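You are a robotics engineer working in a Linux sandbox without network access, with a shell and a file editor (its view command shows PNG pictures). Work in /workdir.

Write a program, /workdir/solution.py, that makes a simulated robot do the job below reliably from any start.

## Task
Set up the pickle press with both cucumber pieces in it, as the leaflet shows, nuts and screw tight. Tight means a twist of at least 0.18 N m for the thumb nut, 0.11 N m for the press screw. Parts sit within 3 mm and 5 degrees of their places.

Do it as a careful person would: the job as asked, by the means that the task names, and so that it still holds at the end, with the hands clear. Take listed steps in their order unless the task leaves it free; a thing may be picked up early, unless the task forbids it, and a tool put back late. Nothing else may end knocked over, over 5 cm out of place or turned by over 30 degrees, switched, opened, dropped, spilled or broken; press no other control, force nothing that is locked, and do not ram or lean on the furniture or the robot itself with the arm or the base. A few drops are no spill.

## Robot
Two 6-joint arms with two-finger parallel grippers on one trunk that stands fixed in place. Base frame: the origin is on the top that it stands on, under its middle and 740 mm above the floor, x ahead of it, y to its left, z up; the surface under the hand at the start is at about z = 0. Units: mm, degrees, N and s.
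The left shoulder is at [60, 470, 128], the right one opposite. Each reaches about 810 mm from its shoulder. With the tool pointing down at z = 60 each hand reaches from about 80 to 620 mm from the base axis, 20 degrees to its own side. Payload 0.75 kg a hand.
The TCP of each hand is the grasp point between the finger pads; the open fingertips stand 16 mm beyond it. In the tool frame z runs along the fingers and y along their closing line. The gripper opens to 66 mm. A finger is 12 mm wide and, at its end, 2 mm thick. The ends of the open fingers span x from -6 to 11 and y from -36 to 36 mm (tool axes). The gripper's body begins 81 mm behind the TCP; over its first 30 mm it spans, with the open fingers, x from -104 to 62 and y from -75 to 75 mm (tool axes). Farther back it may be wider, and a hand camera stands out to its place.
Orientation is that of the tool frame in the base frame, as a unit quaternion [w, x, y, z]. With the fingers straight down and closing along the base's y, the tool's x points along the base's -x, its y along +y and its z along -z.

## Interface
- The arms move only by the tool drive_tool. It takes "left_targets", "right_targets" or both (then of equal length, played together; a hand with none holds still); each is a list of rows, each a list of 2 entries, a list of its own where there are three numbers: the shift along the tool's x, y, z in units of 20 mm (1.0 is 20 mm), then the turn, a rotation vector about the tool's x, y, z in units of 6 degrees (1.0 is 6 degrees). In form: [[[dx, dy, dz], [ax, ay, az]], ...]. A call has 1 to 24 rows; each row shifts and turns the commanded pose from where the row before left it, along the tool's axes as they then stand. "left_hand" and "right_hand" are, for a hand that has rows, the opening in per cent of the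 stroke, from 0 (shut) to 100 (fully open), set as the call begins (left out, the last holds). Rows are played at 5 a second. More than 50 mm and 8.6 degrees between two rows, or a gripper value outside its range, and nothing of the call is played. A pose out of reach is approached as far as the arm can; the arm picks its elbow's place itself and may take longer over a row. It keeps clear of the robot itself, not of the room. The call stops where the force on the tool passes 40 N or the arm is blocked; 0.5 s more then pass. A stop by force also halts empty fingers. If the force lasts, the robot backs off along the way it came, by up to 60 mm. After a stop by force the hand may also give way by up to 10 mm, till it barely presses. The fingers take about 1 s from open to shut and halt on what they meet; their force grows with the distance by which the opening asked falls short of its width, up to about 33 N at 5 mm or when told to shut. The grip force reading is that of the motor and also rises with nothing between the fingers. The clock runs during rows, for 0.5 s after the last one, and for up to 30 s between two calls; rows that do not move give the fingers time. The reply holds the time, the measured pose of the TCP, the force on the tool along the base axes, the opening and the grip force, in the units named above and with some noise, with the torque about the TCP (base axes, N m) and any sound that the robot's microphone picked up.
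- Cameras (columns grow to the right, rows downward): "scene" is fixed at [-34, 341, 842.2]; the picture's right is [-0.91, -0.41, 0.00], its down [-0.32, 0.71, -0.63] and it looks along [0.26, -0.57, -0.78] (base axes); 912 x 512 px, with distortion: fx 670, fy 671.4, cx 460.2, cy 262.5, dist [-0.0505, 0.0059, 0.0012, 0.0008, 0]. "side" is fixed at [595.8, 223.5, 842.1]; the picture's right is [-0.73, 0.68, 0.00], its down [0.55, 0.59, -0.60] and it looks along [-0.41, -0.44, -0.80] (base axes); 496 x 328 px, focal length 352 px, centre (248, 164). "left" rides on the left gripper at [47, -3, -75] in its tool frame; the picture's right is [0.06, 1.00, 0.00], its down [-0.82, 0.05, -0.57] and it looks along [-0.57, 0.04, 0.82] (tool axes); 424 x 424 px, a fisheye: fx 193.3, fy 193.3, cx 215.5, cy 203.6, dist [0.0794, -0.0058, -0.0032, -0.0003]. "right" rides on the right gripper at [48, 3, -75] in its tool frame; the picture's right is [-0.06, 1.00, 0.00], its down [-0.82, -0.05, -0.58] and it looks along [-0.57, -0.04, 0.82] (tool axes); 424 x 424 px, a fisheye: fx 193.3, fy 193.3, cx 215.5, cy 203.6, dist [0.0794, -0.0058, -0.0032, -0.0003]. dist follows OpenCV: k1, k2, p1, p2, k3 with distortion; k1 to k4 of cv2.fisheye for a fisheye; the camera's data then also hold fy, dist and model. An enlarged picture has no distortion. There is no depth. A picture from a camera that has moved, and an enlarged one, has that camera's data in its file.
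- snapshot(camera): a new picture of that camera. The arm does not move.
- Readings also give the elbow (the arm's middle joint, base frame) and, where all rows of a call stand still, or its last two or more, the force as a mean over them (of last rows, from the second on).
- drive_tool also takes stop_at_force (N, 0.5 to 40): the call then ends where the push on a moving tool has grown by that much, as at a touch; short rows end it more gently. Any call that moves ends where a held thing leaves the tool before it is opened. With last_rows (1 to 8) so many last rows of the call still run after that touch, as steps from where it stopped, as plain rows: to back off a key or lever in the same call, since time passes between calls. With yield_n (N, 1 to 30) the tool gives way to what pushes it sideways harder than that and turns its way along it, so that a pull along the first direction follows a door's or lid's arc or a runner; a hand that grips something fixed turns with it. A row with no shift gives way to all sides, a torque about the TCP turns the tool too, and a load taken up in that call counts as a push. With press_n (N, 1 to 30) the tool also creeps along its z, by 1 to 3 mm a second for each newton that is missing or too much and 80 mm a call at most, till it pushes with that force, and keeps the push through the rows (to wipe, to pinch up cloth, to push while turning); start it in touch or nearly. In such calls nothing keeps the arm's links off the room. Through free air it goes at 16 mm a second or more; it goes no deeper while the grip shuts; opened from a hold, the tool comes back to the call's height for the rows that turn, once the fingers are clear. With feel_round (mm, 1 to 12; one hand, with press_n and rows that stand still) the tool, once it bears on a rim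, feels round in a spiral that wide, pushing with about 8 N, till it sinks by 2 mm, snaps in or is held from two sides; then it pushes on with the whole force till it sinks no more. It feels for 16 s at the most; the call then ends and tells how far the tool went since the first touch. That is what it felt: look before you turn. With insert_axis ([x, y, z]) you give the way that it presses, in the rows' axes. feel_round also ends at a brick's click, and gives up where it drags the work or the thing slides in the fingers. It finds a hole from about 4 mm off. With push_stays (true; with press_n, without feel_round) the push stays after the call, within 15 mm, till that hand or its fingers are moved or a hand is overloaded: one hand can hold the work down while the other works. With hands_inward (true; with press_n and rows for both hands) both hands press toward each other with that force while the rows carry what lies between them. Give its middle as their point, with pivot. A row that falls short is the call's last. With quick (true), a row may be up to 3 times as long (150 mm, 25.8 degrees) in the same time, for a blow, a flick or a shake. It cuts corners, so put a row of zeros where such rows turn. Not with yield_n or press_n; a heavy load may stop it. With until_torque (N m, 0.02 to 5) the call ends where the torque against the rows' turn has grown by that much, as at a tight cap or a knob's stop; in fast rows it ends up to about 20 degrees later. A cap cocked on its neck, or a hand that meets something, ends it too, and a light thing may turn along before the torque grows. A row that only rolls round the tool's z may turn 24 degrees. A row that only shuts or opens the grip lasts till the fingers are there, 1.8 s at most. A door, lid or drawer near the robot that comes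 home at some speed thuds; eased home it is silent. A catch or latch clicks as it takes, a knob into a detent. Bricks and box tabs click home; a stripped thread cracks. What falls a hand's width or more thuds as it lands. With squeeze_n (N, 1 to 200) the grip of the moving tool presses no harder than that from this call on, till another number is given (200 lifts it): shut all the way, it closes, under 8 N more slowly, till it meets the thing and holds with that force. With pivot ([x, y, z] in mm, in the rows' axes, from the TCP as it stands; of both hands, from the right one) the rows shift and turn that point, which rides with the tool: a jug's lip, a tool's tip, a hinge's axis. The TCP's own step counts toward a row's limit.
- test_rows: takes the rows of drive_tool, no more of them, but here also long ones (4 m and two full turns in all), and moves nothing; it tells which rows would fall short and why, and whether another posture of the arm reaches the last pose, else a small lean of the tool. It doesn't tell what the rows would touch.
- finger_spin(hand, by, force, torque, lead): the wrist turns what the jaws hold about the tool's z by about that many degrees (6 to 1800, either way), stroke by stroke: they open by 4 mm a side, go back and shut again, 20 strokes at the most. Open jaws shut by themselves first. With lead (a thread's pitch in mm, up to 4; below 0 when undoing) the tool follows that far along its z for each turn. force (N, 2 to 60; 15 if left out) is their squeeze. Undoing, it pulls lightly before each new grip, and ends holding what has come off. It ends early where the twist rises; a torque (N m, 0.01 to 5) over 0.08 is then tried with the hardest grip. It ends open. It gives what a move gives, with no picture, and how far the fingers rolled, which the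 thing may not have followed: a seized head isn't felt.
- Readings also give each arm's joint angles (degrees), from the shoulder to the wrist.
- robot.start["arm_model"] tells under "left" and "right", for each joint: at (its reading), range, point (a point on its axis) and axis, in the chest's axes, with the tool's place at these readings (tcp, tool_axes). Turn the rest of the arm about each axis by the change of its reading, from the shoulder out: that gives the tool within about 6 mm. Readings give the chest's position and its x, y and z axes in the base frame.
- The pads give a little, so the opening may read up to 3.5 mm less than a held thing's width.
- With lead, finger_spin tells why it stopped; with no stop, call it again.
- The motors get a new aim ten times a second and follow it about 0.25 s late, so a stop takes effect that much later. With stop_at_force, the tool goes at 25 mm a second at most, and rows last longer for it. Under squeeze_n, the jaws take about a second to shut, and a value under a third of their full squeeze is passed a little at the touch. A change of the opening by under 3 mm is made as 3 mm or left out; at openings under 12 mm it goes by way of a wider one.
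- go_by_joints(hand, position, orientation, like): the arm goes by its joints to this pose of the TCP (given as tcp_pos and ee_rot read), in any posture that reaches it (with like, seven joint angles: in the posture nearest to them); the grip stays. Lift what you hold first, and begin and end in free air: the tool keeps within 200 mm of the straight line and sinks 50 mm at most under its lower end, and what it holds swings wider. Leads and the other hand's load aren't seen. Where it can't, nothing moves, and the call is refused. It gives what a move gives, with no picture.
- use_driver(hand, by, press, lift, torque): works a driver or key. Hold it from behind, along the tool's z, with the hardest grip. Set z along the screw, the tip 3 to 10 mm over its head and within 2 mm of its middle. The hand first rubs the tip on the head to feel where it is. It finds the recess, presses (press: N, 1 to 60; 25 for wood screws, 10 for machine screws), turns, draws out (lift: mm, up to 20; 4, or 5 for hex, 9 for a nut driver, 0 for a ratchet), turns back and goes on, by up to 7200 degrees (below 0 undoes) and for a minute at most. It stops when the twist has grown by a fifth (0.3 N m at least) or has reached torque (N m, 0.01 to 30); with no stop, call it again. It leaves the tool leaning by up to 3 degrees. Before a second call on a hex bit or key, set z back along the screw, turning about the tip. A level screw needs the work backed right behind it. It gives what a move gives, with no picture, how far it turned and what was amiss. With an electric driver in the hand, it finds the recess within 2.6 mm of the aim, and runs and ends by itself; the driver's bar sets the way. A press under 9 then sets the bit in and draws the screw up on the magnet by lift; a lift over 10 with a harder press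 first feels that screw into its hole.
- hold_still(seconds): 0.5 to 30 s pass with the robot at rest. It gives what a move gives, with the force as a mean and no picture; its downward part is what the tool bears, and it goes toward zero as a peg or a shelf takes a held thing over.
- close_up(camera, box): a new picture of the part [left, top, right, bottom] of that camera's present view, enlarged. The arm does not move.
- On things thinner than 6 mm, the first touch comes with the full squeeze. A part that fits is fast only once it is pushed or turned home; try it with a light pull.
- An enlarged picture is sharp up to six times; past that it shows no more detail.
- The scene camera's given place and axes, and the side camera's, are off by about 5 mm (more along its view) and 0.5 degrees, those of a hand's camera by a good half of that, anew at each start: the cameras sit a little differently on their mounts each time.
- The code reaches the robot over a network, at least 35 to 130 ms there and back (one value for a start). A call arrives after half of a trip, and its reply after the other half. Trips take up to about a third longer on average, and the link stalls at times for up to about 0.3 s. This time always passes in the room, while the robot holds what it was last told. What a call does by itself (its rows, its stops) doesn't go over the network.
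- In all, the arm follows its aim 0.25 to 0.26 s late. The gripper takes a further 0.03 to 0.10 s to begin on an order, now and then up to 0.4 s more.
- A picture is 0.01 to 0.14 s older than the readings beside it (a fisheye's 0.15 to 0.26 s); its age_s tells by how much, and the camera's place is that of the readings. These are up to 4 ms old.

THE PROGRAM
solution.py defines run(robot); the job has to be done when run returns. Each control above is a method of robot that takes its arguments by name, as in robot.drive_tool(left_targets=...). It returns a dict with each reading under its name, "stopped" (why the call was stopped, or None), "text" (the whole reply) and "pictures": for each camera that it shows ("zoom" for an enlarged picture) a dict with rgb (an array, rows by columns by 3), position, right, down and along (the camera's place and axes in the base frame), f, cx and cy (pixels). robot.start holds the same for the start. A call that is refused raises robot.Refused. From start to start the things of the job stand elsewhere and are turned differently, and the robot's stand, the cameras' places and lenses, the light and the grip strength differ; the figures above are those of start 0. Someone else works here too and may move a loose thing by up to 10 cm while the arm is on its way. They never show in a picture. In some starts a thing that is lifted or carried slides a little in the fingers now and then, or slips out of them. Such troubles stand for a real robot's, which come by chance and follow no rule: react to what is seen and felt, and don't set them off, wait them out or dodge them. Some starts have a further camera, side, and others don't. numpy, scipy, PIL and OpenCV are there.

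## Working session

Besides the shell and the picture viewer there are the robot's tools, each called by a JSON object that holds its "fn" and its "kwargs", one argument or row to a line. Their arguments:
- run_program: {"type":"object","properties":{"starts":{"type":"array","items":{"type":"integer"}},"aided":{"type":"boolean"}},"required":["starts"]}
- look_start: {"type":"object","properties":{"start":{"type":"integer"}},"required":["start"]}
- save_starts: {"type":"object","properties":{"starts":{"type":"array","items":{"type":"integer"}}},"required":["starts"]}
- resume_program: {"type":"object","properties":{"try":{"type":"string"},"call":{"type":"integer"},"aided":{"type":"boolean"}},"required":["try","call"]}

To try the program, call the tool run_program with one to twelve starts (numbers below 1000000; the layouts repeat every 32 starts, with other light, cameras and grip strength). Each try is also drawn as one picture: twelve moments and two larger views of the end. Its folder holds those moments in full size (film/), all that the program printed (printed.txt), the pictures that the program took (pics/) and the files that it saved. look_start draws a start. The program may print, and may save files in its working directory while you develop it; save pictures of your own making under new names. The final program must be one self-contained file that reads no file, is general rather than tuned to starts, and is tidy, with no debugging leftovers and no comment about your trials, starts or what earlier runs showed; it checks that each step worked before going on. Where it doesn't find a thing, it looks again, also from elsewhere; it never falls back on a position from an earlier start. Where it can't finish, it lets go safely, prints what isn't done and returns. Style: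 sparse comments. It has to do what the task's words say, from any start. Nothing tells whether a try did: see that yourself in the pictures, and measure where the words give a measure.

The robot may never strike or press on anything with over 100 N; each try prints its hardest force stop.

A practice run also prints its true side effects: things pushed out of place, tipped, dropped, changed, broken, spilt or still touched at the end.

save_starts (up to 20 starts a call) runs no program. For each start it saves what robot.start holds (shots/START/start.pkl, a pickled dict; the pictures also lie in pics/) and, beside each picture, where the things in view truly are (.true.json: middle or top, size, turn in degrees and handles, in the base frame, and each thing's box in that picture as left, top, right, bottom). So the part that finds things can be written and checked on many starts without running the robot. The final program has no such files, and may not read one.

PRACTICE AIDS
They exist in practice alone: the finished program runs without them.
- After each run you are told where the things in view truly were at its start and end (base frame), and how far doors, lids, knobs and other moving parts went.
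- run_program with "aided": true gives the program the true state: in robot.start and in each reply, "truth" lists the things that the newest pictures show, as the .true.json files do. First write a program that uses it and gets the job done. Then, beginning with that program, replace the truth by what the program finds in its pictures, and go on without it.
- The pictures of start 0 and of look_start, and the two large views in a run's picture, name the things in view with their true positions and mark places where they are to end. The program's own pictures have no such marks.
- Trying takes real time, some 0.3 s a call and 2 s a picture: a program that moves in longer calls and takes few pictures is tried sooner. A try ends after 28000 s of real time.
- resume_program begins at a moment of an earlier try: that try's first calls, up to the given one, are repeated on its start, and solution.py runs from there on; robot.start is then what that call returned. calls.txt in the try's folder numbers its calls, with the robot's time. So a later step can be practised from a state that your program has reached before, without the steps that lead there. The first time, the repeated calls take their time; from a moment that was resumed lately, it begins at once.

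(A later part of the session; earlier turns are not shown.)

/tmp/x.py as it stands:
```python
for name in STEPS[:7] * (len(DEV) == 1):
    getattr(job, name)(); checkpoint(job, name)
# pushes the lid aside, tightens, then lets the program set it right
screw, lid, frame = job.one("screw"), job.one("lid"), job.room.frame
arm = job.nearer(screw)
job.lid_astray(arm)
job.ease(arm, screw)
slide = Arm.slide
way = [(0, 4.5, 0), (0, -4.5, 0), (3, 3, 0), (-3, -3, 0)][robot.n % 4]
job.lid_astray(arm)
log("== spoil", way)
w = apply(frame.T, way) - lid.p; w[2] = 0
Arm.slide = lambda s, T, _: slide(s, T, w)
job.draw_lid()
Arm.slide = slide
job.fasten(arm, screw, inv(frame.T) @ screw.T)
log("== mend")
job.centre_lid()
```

```bash
cd /workdir && cat dev/trial.py && cat dev/x.py && cat dev/build.py && wc -l src/*.py
```

```text
STEPS=['survey','seat_dish','load_cucumbers','lay_lid','fit_yoke','tighten_nuts','tighten_screw','centre_lid']
def run(robot):
    """DEV = [last step] or [last step, run to resume, checkpoint]; last step 'x' runs dev/x.py"""
    t0=time.time(); robot=Tape(robot); steps=STEPS[:STEPS.index(DEV[0])+1] if DEV and DEV[0]!='x' else STEPS
    if len(DEV)>3:
        def far(o):
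            st=pickle.load(open(f'/workdir/runs/{o[0]}/ck_{o[1]}.pkl','rb'))['arms']
            return sum(norm(vec(*d['reply'][d['name']+'_tcp_pos'])-robot.start[d['name']+'_tcp_pos']) for d in st)
        DEV[1:]=min(zip(DEV[1::2],DEV[2::2]),key=far); log('resumed',DEV); steps=STEPS[:min(7,STEPS.index(DEV[2])+2)] if DEV[0]=='survey' else steps
    if len(DEV)>1: job=restore(robot,f'/workdir/runs/{DEV[1]}/ck_{DEV[2]}.pkl'); steps=steps[STEPS.index(DEV[2])+1:]
    else: job=Job(robot)
    try:
        if DEV and DEV[0]=='x': exec(compile(open('/workdir/dev/x.py').read(),'x','exec'),dict(globals(),job=job,robot=robot)); steps=[]
        for name in steps:
            getattr(job,name)()
            if name=='survey':
                for a in job.arms: log(a.name,a.rig.x)
                for t in job.room.parts: log(_p(t),round(float(t.score),2))
            checkpoint(job,name)
        for a in job.arms: job.park(a)
    except Exception: log(traceback.format_exc())
    log('wall',round(time.time()-t0))
# pretends at the end that the frame's home is elsewhere
for name in STEPS:
    if name == 'slide_back':
        a = np.radians(90 + robot.n % 5 * 45); old = job.room.home
        job.room.home = old + (job.room.frame.p - old) * .5 + 44 * vec(np.cos(a), np.sin(a), 0)
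        log('== home', job.room.home, 'frame', job.room.frame.p, 'was', old)
    getattr(job, name)(); checkpoint(job, name)
job.clear_hands()
import glob,sys
s=''.join(open(f).read() for f in sorted(glob.glob('/workdir/src/*.py')))
if len(sys.argv)<2 or sys.argv[1]!='final':
    s+='\n\nDEV = %r\nexec(compile(open("/workdir/dev/hooks.py").read(), "hooks", "exec"))\n'%(sys.argv[1:],)
compile(s,'solution.py','exec'); open('/workdir/solution.py','w').write(s); print(len(s.splitlines()),'lines')
  263 src/10_geom.py
  208 src/20_parts.py
  147 src/30_fit.py
  128 src/40_find.py
  317 src/50_arm.py
  119 src/60_survey.py
  176 src/70_plan.py
  334 src/80_handle.py
  123 src/85_thread.py
  246 src/90_steps.py
 2061 total
```

```bash
cd /workdir && cat src/90_steps.py
```

```text
# ---------------------------------------------------------------- the leaflet's steps

BED_Z, LID_Z = DISH_FLOOR + CUCUMBER_R, DISH_FLOOR + 2 * CUCUMBER_R
BEDDED, ROLLED = vec(8, 8, 0.1, 0.1, 0.1, 4), vec(8, 8, 3, 4, 4, 8)


class Job(Turner):
    def one(self, kind):
        return self.room.all(kind)[0]

    def built(self, kind):
        return [t for t in self.placed if t.kind == kind]

    def easiest(self, T, poses, opening, skip):
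        """Of poses (cost, pose in the frame T), the easiest one and the arm for it, which is given the room."""
        cost, arm, G = min(((cost + awkwardness(arm, T @ G, opening, skip), arm, G)
                            for arm in self.arms for cost, G in poses), key=lambda o: o[0])
        if cost == np.inf:
            raise Failed(f"no hand can get at the {skip[0].kind}")
        self.use(arm)
        return arm, G

    def seat_dish(self):
        dish = self.one("dish")

        def put(arm, grip, place):
            self.build_in(arm, grip, place, 25, SEAT_TOP - SEAT_Z, FAIR * (0.9, 0.9, 1, 1, 1, 0.6), 8)
            self.let_go(arm, grip.width, 18)
            off = self.check(arm, dish, place)
            return norm(off[:2]) < 2.8 and off[2] < 3 and norm(off[3:]) < 2.5

        self.bring(dish, lambda: halves(self.room.frame.T @ shift(z=SEAT_Z)), put)

    def in_dish(self, piece):
        x, y, z = apply(inv(self.one("dish").T), piece.p)
        return abs(x) < 20 and abs(y) < 30 and z < BED_Z + 5

    def side(self, piece):
        return np.copysign(1, apply(inv(self.one("dish").T), piece.p)[1])

    def lies_flat(self, arm, piece):
        """Tells whether a piece lies on the dish's floor; that is tried first, or its image in the wall may mislead."""
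        side, views = self.side(piece), self.look_back(arm, piece)
        before, dish = piece.T, self.one("dish").T
        beds = [(dish @ shift(0, y * side, BED_Z) @ turn(y=90), BEDDED, 8) for y in (22, 12, 2)]
        if not (self.refit(views, piece, beds) and piece.support > 0.62):
            sunk = shift(z=dish[2, 3] + BED_Z - before[2, 3]) @ before
            if not self.refit(views, piece, [(sunk, ROLLED, 8), (before, ASKEW, 12)]):
                self.search(piece, arm)
        return self.in_dish(piece)

    def make_room(self, piece):
        """Closed fingers roll a piece from the middle of the dish to its wall, or they would dig into it with the next."""
        dish = self.one("dish")
        for _ in range(4):
            (x, y, _), side = apply(inv(dish.T), piece.p), self.side(piece)
            if abs(y) > 14:
                return
            poses = [(cost, pinch(x, y - 22 * side, DISH_FLOOR + 18, flip, lean)) for flip in (0, 180) for lean, cost in LEANS]
            arm, G = self.easiest(dish.T, poses, 0, [piece, dish])
            arm.travel(arm.within_reach(dish.T @ shift(z=HOVER) @ G), OPEN, still=4)
            self.follow_frame([arm.look()])
            arm.go(dish.T @ shift(z=38) @ G, opening=0, still=5)
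            arm.settle(dish.T @ shift(z=35) @ G, FAIR * 1.6)
            arm.go(dish.T @ G, dish.T @ shift(y=27 * side - y) @ G, pace=6, learn=False)
            arm.lift(HOVER, learn=False)
            piece.T = pose(dish.T[:3, 1] * (22 * side - y)) @ piece.T
            self.lies_flat(arm, piece)
        raise Failed("the first cucumber piece leaves no room for the second")

    def load_cucumbers(self):
        dish, pieces = self.one("dish"), self.room.all("cucumber")

        def goals():
            sides = [-self.side(t) for t in self.built("cucumber")] or [-1, 1]
            return [dish.T @ shift(0, 17 * s, BED_Z + 4) @ turn(x=s * roll) @ turn(z=flip) @ turn(y=90)
                    for s in sides for roll in (10, 24, 38) for flip in (0, 180)]

        def put(arm, grip, place):
            piece = arm.held
            self.build_in(arm, grip, place, 62, 46, FAIR * 1.6, 14)
            y = apply(inv(dish.T), piece.p)[1]
            arm.go(pose(dish.T[:3, 1] * (np.copysign(21, y) - y)) @ arm.T, learn=False)
            self.let_go(arm, grip.width, 5)
            well = self.lies_flat(arm, piece)
            self.placed = [t for t in self.placed if t not in pieces or self.lies_flat(arm, t)]
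            return well

        for piece in pieces * 2:
            if piece not in self.placed:
                for first in self.built("cucumber"):
                    self.make_room(first)
                self.bring(piece, goals, put, self.in_dish)
        if len(self.built("cucumber")) < len(pieces):
            raise Failed("the cucumber pieces do not stay in the dish")

    def lay_lid(self):
        dish, lid = self.one("dish"), self.one("lid")
        self.guide = dish

        def put(arm, grip, place):
            self.build_in(arm, grip, place, 35, 17, FAIR, 6, 25)
            arm.settle(shift(*between(lid.T, self.room.frame.T @ place)[:2]) @ arm.T, FINE)
            self.let_go(arm, grip.width)
            off = self.check(arm, lid, place)
            return norm(off[:2]) < 2.2 and off[2] < 4 and norm(off[3:]) < 5

        self.bring(lid, lambda: halves(dish.T @ shift(z=LID_Z)), put)

    def fit_yoke(self):
        yoke, self.guide = self.one("yoke"), None

        def put(arm, grip, place):
            self.build_in(arm, grip, place, 55, STUD_TOP - SHOULDER_Z, FINE * (1.2, 1.2, 1, 0.7, 0.7, 0.17), 12)
            self.let_go(arm, grip.width)
            off = self.check(arm, yoke, place)
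            return norm(off[:2]) < 3 and off[2] < 3 and norm(off[3:]) < 3

        self.bring(yoke, lambda: halves(self.room.frame.T @ shift(z=SHOULDER_Z)), put)

    def tighten_nuts(self):
        frame = self.room.frame
        for nut in self.room.all("nut"):
            def goals():
                sides = [-np.copysign(1, apply(inv(frame.T), t.p)[0]) for t in self.built("nut")] or [-1, 1]
                return [frame.T @ flat(POST_X * s, 0, NUT_START, yaw) for s in sides for yaw in range(0, 360, 45)]

            def put(arm, grip, place):
                self.build_in(arm, grip, place, 30, STUD_TOP - NUT_START, FINE * 1.2, 4.5, 20)
                return self.fasten(arm, nut, place)

            self.bring(nut, goals, put)

    def tighten_screw(self):
        screw, yoke = self.one("screw"), self.one("yoke")
        self.guide = yoke

        def put(arm, grip, place):
            self.build_in(arm, grip, place, 20, 4.5, FINE * (1.2, 1.2, 1, 2, 2, 2), 2.5)
            return self.fasten(arm, screw, place)

        self.bring(screw, lambda: [yoke.T @ flat(0, 0, SCREW_START - SHOULDER_Z, yaw) for yaw in range(0, 360, 15)], put)

    def lid_astray(self, arm):
        """How far the lid lies from the middle of the dish or of the frame, whichever is more."""
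        frame, dish, lid = self.room.frame, self.one("dish"), self.one("lid")
        self.use(arm)
        for yaw in (0, 60, -60, 0):
            T = arm.vantage(lid.p, 170, yaw)
            if T is not None:
                arm.travel(T, OPEN, still=4)
                views = self.close_look(arm, dish)
                if not self.follow_frame(views[:1]):
                    self.find_frame(arm)
                elif self.refit(views, dish, [(dish.T, SEATED, 4)]):
                    spots = (0, 0), (2, 2), (2, -2), (-2, 2), (-2, -2)
                    if self.refit(views, lid, [(dish.T @ shift(x, y, LID_Z), SEATED, 3) for x, y in spots]):
                        return max(apart(lid.T, dish.T), apart(lid.T, frame.T))
        raise Failed("the lid could not be seen under the yoke")

    def draw_lid(self):
        """The fingertips, astride the yoke, bear on the lid and draw it to the middle."""
        dish, lid = self.one("dish"), self.one("lid")
        poses = [(cost, pinch(x, 0, 8, flip, lean)) for x in (-42, -34, 34, 42) for flip in (0, 180) for lean, cost in LEANS]
        arm, G = self.easiest(lid.T, poses, 54, [lid])
        arm.travel(arm.within_reach(lid.T @ shift(z=HOVER + 15) @ G), 54, still=4)
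        self.follow_frame([arm.look()])
        T, way = lid.T @ G, ((dish.p + self.room.frame.p) / 2 - lid.p) * (1, 1, 0)
        arm.go(shift(z=8) @ T, pace=15)
        arm.settle(shift(z=4) @ T, FAIR)
        arm.slide(T, way)
        arm.lift(HOVER + 15, pace=15, learn=False)
        lid.T = pose(way) @ lid.T

    def centre_lid(self):
        """The lid may have rolled aside on the cucumbers; then the screw is eased to set it right."""
        screw, self.guide = self.one("screw"), None
        arm = self.nearer(screw)
        for tries in itertools.count():
            if self.lid_astray(arm) < 1.9 + 0.25 * tries:
                return
            if tries == 3:
                raise Failed("the lid stays off the middle")
            self.ease(arm, screw)
            with contextlib.suppress(Failed):
                for _ in range(4):
                    if self.lid_astray(arm) < 1.5:
                        break
                    self.draw_lid()
            if not self.fasten(arm, screw, inv(self.room.frame.T) @ screw.T):
                raise Failed("the screw has come off its thread")

    def slide_back(self):
        """The strokes may have walked the press away; then a hand takes it by the yoke and slides it home."""
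        yoke = self.one("yoke")
        for tries in itertools.count():
            way = pose((self.room.home - self.room.frame.p) * (1, 1, 0))
            if norm(way[:2, 3]) < 30:
                return
            if tries == 3:
                raise Failed("the press stays out of its place")
            arm, G = self.easiest(yoke.T, [(grip.cost, grip.G) for grip in grips_of(yoke)], 56, [yoke])
            arm.travel(arm.within_reach(yoke.T @ G @ shift(z=-HOVER - 15)), OPEN, still=4)
            self.follow_frame([arm.look()])
            if arm.go(yoke.T @ G, pace=15, opening=56):
                arm.settle(yoke.T @ G, ROUGH, 3)
                arm.fingers(0, squeeze_n=200)
                arm.go(way @ arm.T, pace=6, learn=False)
                self.move_frame(way)
            self.let_go(arm, 0, 20)
            self.look_back(arm, yoke)

    def clear_hands(self):
        for arm in self.arms:
            self.park(arm)

    def abandon(self):
        """Puts down what a hand still holds and takes the hands away."""
        for arm in self.arms:
            try:
                if arm.held:
                    self.put_down(arm, arm.grip)
                arm.held = None
                arm.fingers(OPEN)
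                arm.go(arm.within_reach(arm.T @ shift(z=-30)), learn=False)
                self.park(arm)
            except (Failed, Retry, self.robot.Refused) as error:
                print(f"The {arm.name} hand could not be taken away: {error}.")


def run(robot):
    job = Job(robot)
    steps = [("find the parts", job.survey), ("seat the dish", job.seat_dish), ("lay in the cucumbers", job.load_cucumbers),
             ("lay on the lid", job.lay_lid), ("fit the yoke", job.fit_yoke), ("tighten the nuts", job.tighten_nuts),
             ("tighten the press screw", job.tighten_screw), ("centre the lid", job.centre_lid),
             ("slide the press home", job.slide_back), ("take the hands away", job.clear_hands)]
    for done, (_, step) in enumerate(steps):
        try:
            step()
        except Exception as error:
            print(f"Stopped: {error}. Not done: {', '.join(name for name, _ in steps[done:])}.")
            job.abandon()
            return
    print("The pickle press is set up.")
```

```bash
cd /workdir && ls runs | tail -30; for d in runs/065*; do echo $d $(ls $d | grep ck_ | tr '\n' ' ') $(tail -1 $d/calls.txt | cut -c1-80); done; cat dev/hooks.py | head -80
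```

```text
062_start178
062_start179
062_start180
062_start181
062_start182
062_start183
064_start160
064_start162
064_start163
064_start164
064_start165
064_start166
064_start168
064_start169
064_start171
064_start172
064_start173
064_start177
065_start115
065_start131
065_start136
065_start146
065_start148
065_start150
065_start160
065_start161
065_start164
065_start169
065_start171
065_start173
runs/065_start115 ck_centre_lid.pkl ck_fit_yoke.pkl ck_lay_lid.pkl ck_load_cucumbers.pkl ck_seat_dish.pkl ck_survey.pkl ck_tighten_nuts.pkl ck_tighten_screw.pkl 481 788.4 s drive_tool
runs/065_start131 ck_centre_lid.pkl ck_fit_yoke.pkl ck_lay_lid.pkl ck_load_cucumbers.pkl ck_seat_dish.pkl ck_survey.pkl ck_tighten_nuts.pkl ck_tighten_screw.pkl 587 919.1 s drive_tool
runs/065_start136 ck_centre_lid.pkl ck_fit_yoke.pkl ck_lay_lid.pkl ck_load_cucumbers.pkl ck_seat_dish.pkl ck_survey.pkl ck_tighten_nuts.pkl ck_tighten_screw.pkl 439 690.0 s drive_tool
runs/065_start146 ck_centre_lid.pkl ck_fit_yoke.pkl ck_lay_lid.pkl ck_load_cucumbers.pkl ck_seat_dish.pkl ck_survey.pkl ck_tighten_nuts.pkl ck_tighten_screw.pkl 491 799.4 s drive_tool
runs/065_start148 ck_centre_lid.pkl ck_fit_yoke.pkl ck_lay_lid.pkl ck_load_cucumbers.pkl ck_seat_dish.pkl ck_survey.pkl ck_tighten_nuts.pkl ck_tighten_screw.pkl 628 991.6 s drive_tool
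runs/065_start150 ck_centre_lid.pkl ck_fit_yoke.pkl ck_lay_lid.pkl ck_load_cucumbers.pkl ck_seat_dish.pkl ck_survey.pkl ck_tighten_nuts.pkl ck_tighten_screw.pkl 497 804.3 s drive_tool
runs/065_start160 ck_centre_lid.pkl ck_fit_yoke.pkl ck_lay_lid.pkl ck_load_cucumbers.pkl ck_seat_dish.pkl ck_survey.pkl ck_tighten_nuts.pkl ck_tighten_screw.pkl 498 805.4 s drive_tool
runs/065_start161 ck_centre_lid.pkl ck_fit_yoke.pkl ck_lay_lid.pkl ck_load_cucumbers.pkl ck_seat_dish.pkl ck_survey.pkl ck_tighten_nuts.pkl ck_tighten_screw.pkl 466 791.8 s drive_tool
runs/065_start164 ck_centre_lid.pkl ck_fit_yoke.pkl ck_lay_lid.pkl ck_load_cucumbers.pkl ck_seat_dish.pkl ck_survey.pkl ck_tighten_nuts.pkl ck_tighten_screw.pkl 512 799.7 s drive_tool
runs/065_start169 ck_centre_lid.pkl ck_fit_yoke.pkl ck_lay_lid.pkl ck_load_cucumbers.pkl ck_seat_dish.pkl ck_survey.pkl ck_tighten_nuts.pkl ck_tighten_screw.pkl 468 771.8 s drive_tool
runs/065_start171 ck_centre_lid.pkl ck_fit_yoke.pkl ck_lay_lid.pkl ck_load_cucumbers.pkl ck_seat_dish.pkl ck_survey.pkl ck_tighten_nuts.pkl ck_tighten_screw.pkl 536 853.1 s drive_tool
runs/065_start173 ck_centre_lid.pkl ck_fit_yoke.pkl ck_lay_lid.pkl ck_load_cucumbers.pkl ck_seat_dish.pkl ck_survey.pkl ck_tighten_nuts.pkl ck_tighten_screw.pkl 493 780.1 s drive_tool
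# development only: logging, recording, checkpoints
import pickle, sys, time, traceback, copyreg, types
np.set_printoptions(precision=2,suppress=True,linewidth=200)
_log=open('log.txt','w'); _T=[0.0]; _TR=[]
def log(*a): print(f'[{_T[0]:6.1f}]',*a,file=_log,flush=True)
class Tape:
    def __init__(s,robot): s.r=robot; s.start=robot.start; s.Refused=robot.Refused; s.n=0; s.f=open('tape.pkl','wb'); s.put('start',{},robot.start)
    def put(s,name,k,r):
        r=dict(r); r['pictures']={c:dict(p,rgb=cv2.imencode('.png',np.asarray(p['rgb']))[1]) for c,p in (r.get('pictures') or {}).items()}
        pickle.dump((name,k,r),s.f); s.f.flush()
    def __getattr__(s,name):
        if name.startswith('__'): raise AttributeError(name)
        def call(**k):
            try: r=getattr(s.r,name)(**k)
            except s.Refused as e: log('REFUSED',name,e); s.put(name,k,dict(refused=str(e))); raise
            s.n+=1; _T[0]=r.get('time',_T[0]) or _T[0]; s.put(name,k,r)
            if r.get('truth'): _TR[:]=r['truth'] if isinstance(r['truth'],list) else r['truth']['things']
            if r.get('stopped'): log('STOPPED',name,r['stopped'])
            odd=[l for l in r['text'].splitlines() if not l.startswith(('left_','right_','chest','time','hardest press','stops so far','stopped in','left joints allow','right joints allow'))]
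            if odd and name not in('snapshot','close_up'): log('  >',name,s.n,'|',' / '.join(odd))
            return r
        return call
Arm.force=property(lambda s:vec(*s.reply[s.name+'_force']))
_fr=open('friction.txt','w')
_play=Arm.play
def play(s,legs,*a,**k):
    q0=s.q; r=_play(s,legs,*a,**k)
    print(s.name,int(k.get('learn',True) and r and s.aim_known),int(bool(s.held)),*np.r_[q0,legs[-1][-1],s.aim,s.q,s.way,s.force].round(3),file=_fr,flush=True)
    return r
Arm.play=play
_settle=Arm.settle
def settle(s,T,tol,*a,**k):
    tip=k.get('tip',vec(0,0,16)); e=s.miss(T,tip)[0]; n=s.robot.n; r=_settle(s,T,tol,*a,**k)
    if s.robot.n>n: log('  settle',e[:3],'->',s.miss(T,tip)[0],s.robot.n-n,r)
    return r
Arm.settle=settle
def wrap(cls,name,say):
    f=getattr(cls,name) if cls else globals()[name]
    def g(*a,**k):
        try: r=f(*a,**k)
        except Exception as e: log('!!',name,type(e).__name__,e,traceback.extract_tb(e.__traceback__)[-1].lineno); raise
        m=say(r,*a,**k)
        if m is not None: log(m)
        return r
    if cls: setattr(cls,name,staticmethod(g) if isinstance(cls.__dict__.get(name),staticmethod) else g)
    else: globals()[name]=g
def _p(t): return f"{t.kind} {t.p} h{heading(t.T[:3,2 if t.kind in('cucumber','screw') else 0]):.1f} t{tilt(t.T):.1f} s{t.support:.2f}/{t.seen}"+_tr(t)
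def _tr(t):
    c=[x for x in _TR if t.kind in x['name'] and (t.kind!='screw' or 'stand' not in x['name'])]
    if not c: return ''
    x=min(c,key=lambda x:norm(x['centre']-t.p)); return f" TRUE {x['centre']} {x.get('yaw')} {x.get('tilt','')}"
wrap(None,'plan',lambda m,arms,room,t,*a:f'PLAN {t.kind} {t.p} {m.arm.name} final={m.final} cost {m.cost:.1f} lean {180-tilt(t.T@m.grip.G):.0f} G {m.grip.G[:3,3]} goal {m.goal[:3,3]} tilt {tilt(t.T):.0f}>{tilt(m.goal):.0f}' if m.arm else 'PLAN none')
wrap(Handler,'drag',lambda r,s,t:f'  DRAG #{s.robot.n} {_p(t)}')
wrap(Handler,'refit',lambda r,s,v,t,*a,**k:f'  refit #{s.robot.n} {r} {_p(t)}')
wrap(Handler,'spot',lambda r,s,t,*a:f'  spot #{s.robot.n} {r} {_p(t)}')
wrap(Handler,'pick',lambda r,s,arm,t,g:f'  picked #{s.robot.n} w {arm.width} off {between(inv(g.G),inv(arm.grasp))}')
wrap(Handler,'inspect',lambda r,s,arm,g:f'  inspect #{s.robot.n} w {arm.width} off {between(inv(g.G),inv(arm.grasp))} {_p(arm.held)}')
wrap(Handler,'lower',lambda r,s,arm,goal,*a,**k:f'  lower #{s.robot.n} {between(goal,arm.held.T)} F {arm.force}')
wrap(Job,'lies_flat',lambda r,s,arm,t:f'  lies_flat #{s.robot.n} {r} {apply(inv(s.one("dish").T),t.p)}')
wrap(Job,'lid_astray',lambda r,s,arm:f'  ASTRAY #{s.robot.n} {r:.2f} dish {apply(inv(s.room.frame.T),s.one("dish").p)} lid {apply(inv(s.room.frame.T),s.one("lid").p)} yaw {(between(s.room.frame.T,s.one("lid").T)[5]+90)%180-90:.1f}')
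_dip=Arm.dip
def dip(s,T,tip):
    if sys._getframe(1).f_code.co_name=='slide': log('    dip from',apply(s.T,tip),'to',apply(T,tip),'F',s.force)
    return _dip(s,T,tip)
Arm.dip=dip
wrap(Arm,'slide',lambda r,s,T,way:f'  SLIDE #{s.robot.n} {s.name} way {way} at {apply(s.T,(0,0,16))} F {s.force} lean {180-tilt(T):.0f}')
wrap(Handler,'check',lambda r,s,*a,**k:f'  check #{s.robot.n} {r}')
def checkpoint(job,name):
    pickle.dump({a.name:a.rig.x for a in job.arms},open('rigs.pkl','wb'))
    parts=job.room.parts; job.arms[0].drive([STILL])
    st=dict(parts=[dict(vars(t)) for t in parts],placed=[parts.index(t) for t in job.placed],n=job.robot.n,
        arms=[{k:(dict(vars(v)) if k=='rig' else parts.index(v) if k=='held' and v else v) for k,v in vars(a).items() if k not in('robot','room','grip')} for a in job.arms])
    pickle.dump(st,open(f'ck_{name}.pkl','wb')); log('== checkpoint',name,'call',job.robot.n)
def restore(robot,path):
    st=pickle.load(open(path,'rb')); _T[0]=robot.start['time']; new=lambda c,d:(lambda o:(vars(o).update(d),o)[1])(c.__new__(c))
    job=Job.__new__(Job); job.robot=robot; job.room=room=Room(); job.views=[]; job.guide=None; room.parts=[new(Thing,dict(d,solids=SOLIDS[d['kind']])) for d in st['parts']]; room.frame=room.all('frame')[0]; room.home=room.frame.p.copy()
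    job.placed=[room.parts[i] for i in st['placed']]; job.arms=[]; robot.n=st['n']
    for d in st['arms']:
        a=new(Arm,dict(d,failures=[])); a.rig=new(Rig,d['rig']); a.robot=robot; a.room=room; job.arms.append(a)
        if a.held is not None: a.held=room.parts[a.held]
```

```bash
cd /workdir && sed -i "1s/'centre_lid'\]/'centre_lid','slide_back']/" dev/trial.py && head -1 dev/trial.py && python3 dev/build.py x
```

```text
STEPS=['survey','seat_dish','load_cucumbers','lay_lid','fit_yoke','tighten_nuts','tighten_screw','centre_lid','slide_back']
2065 lines
```

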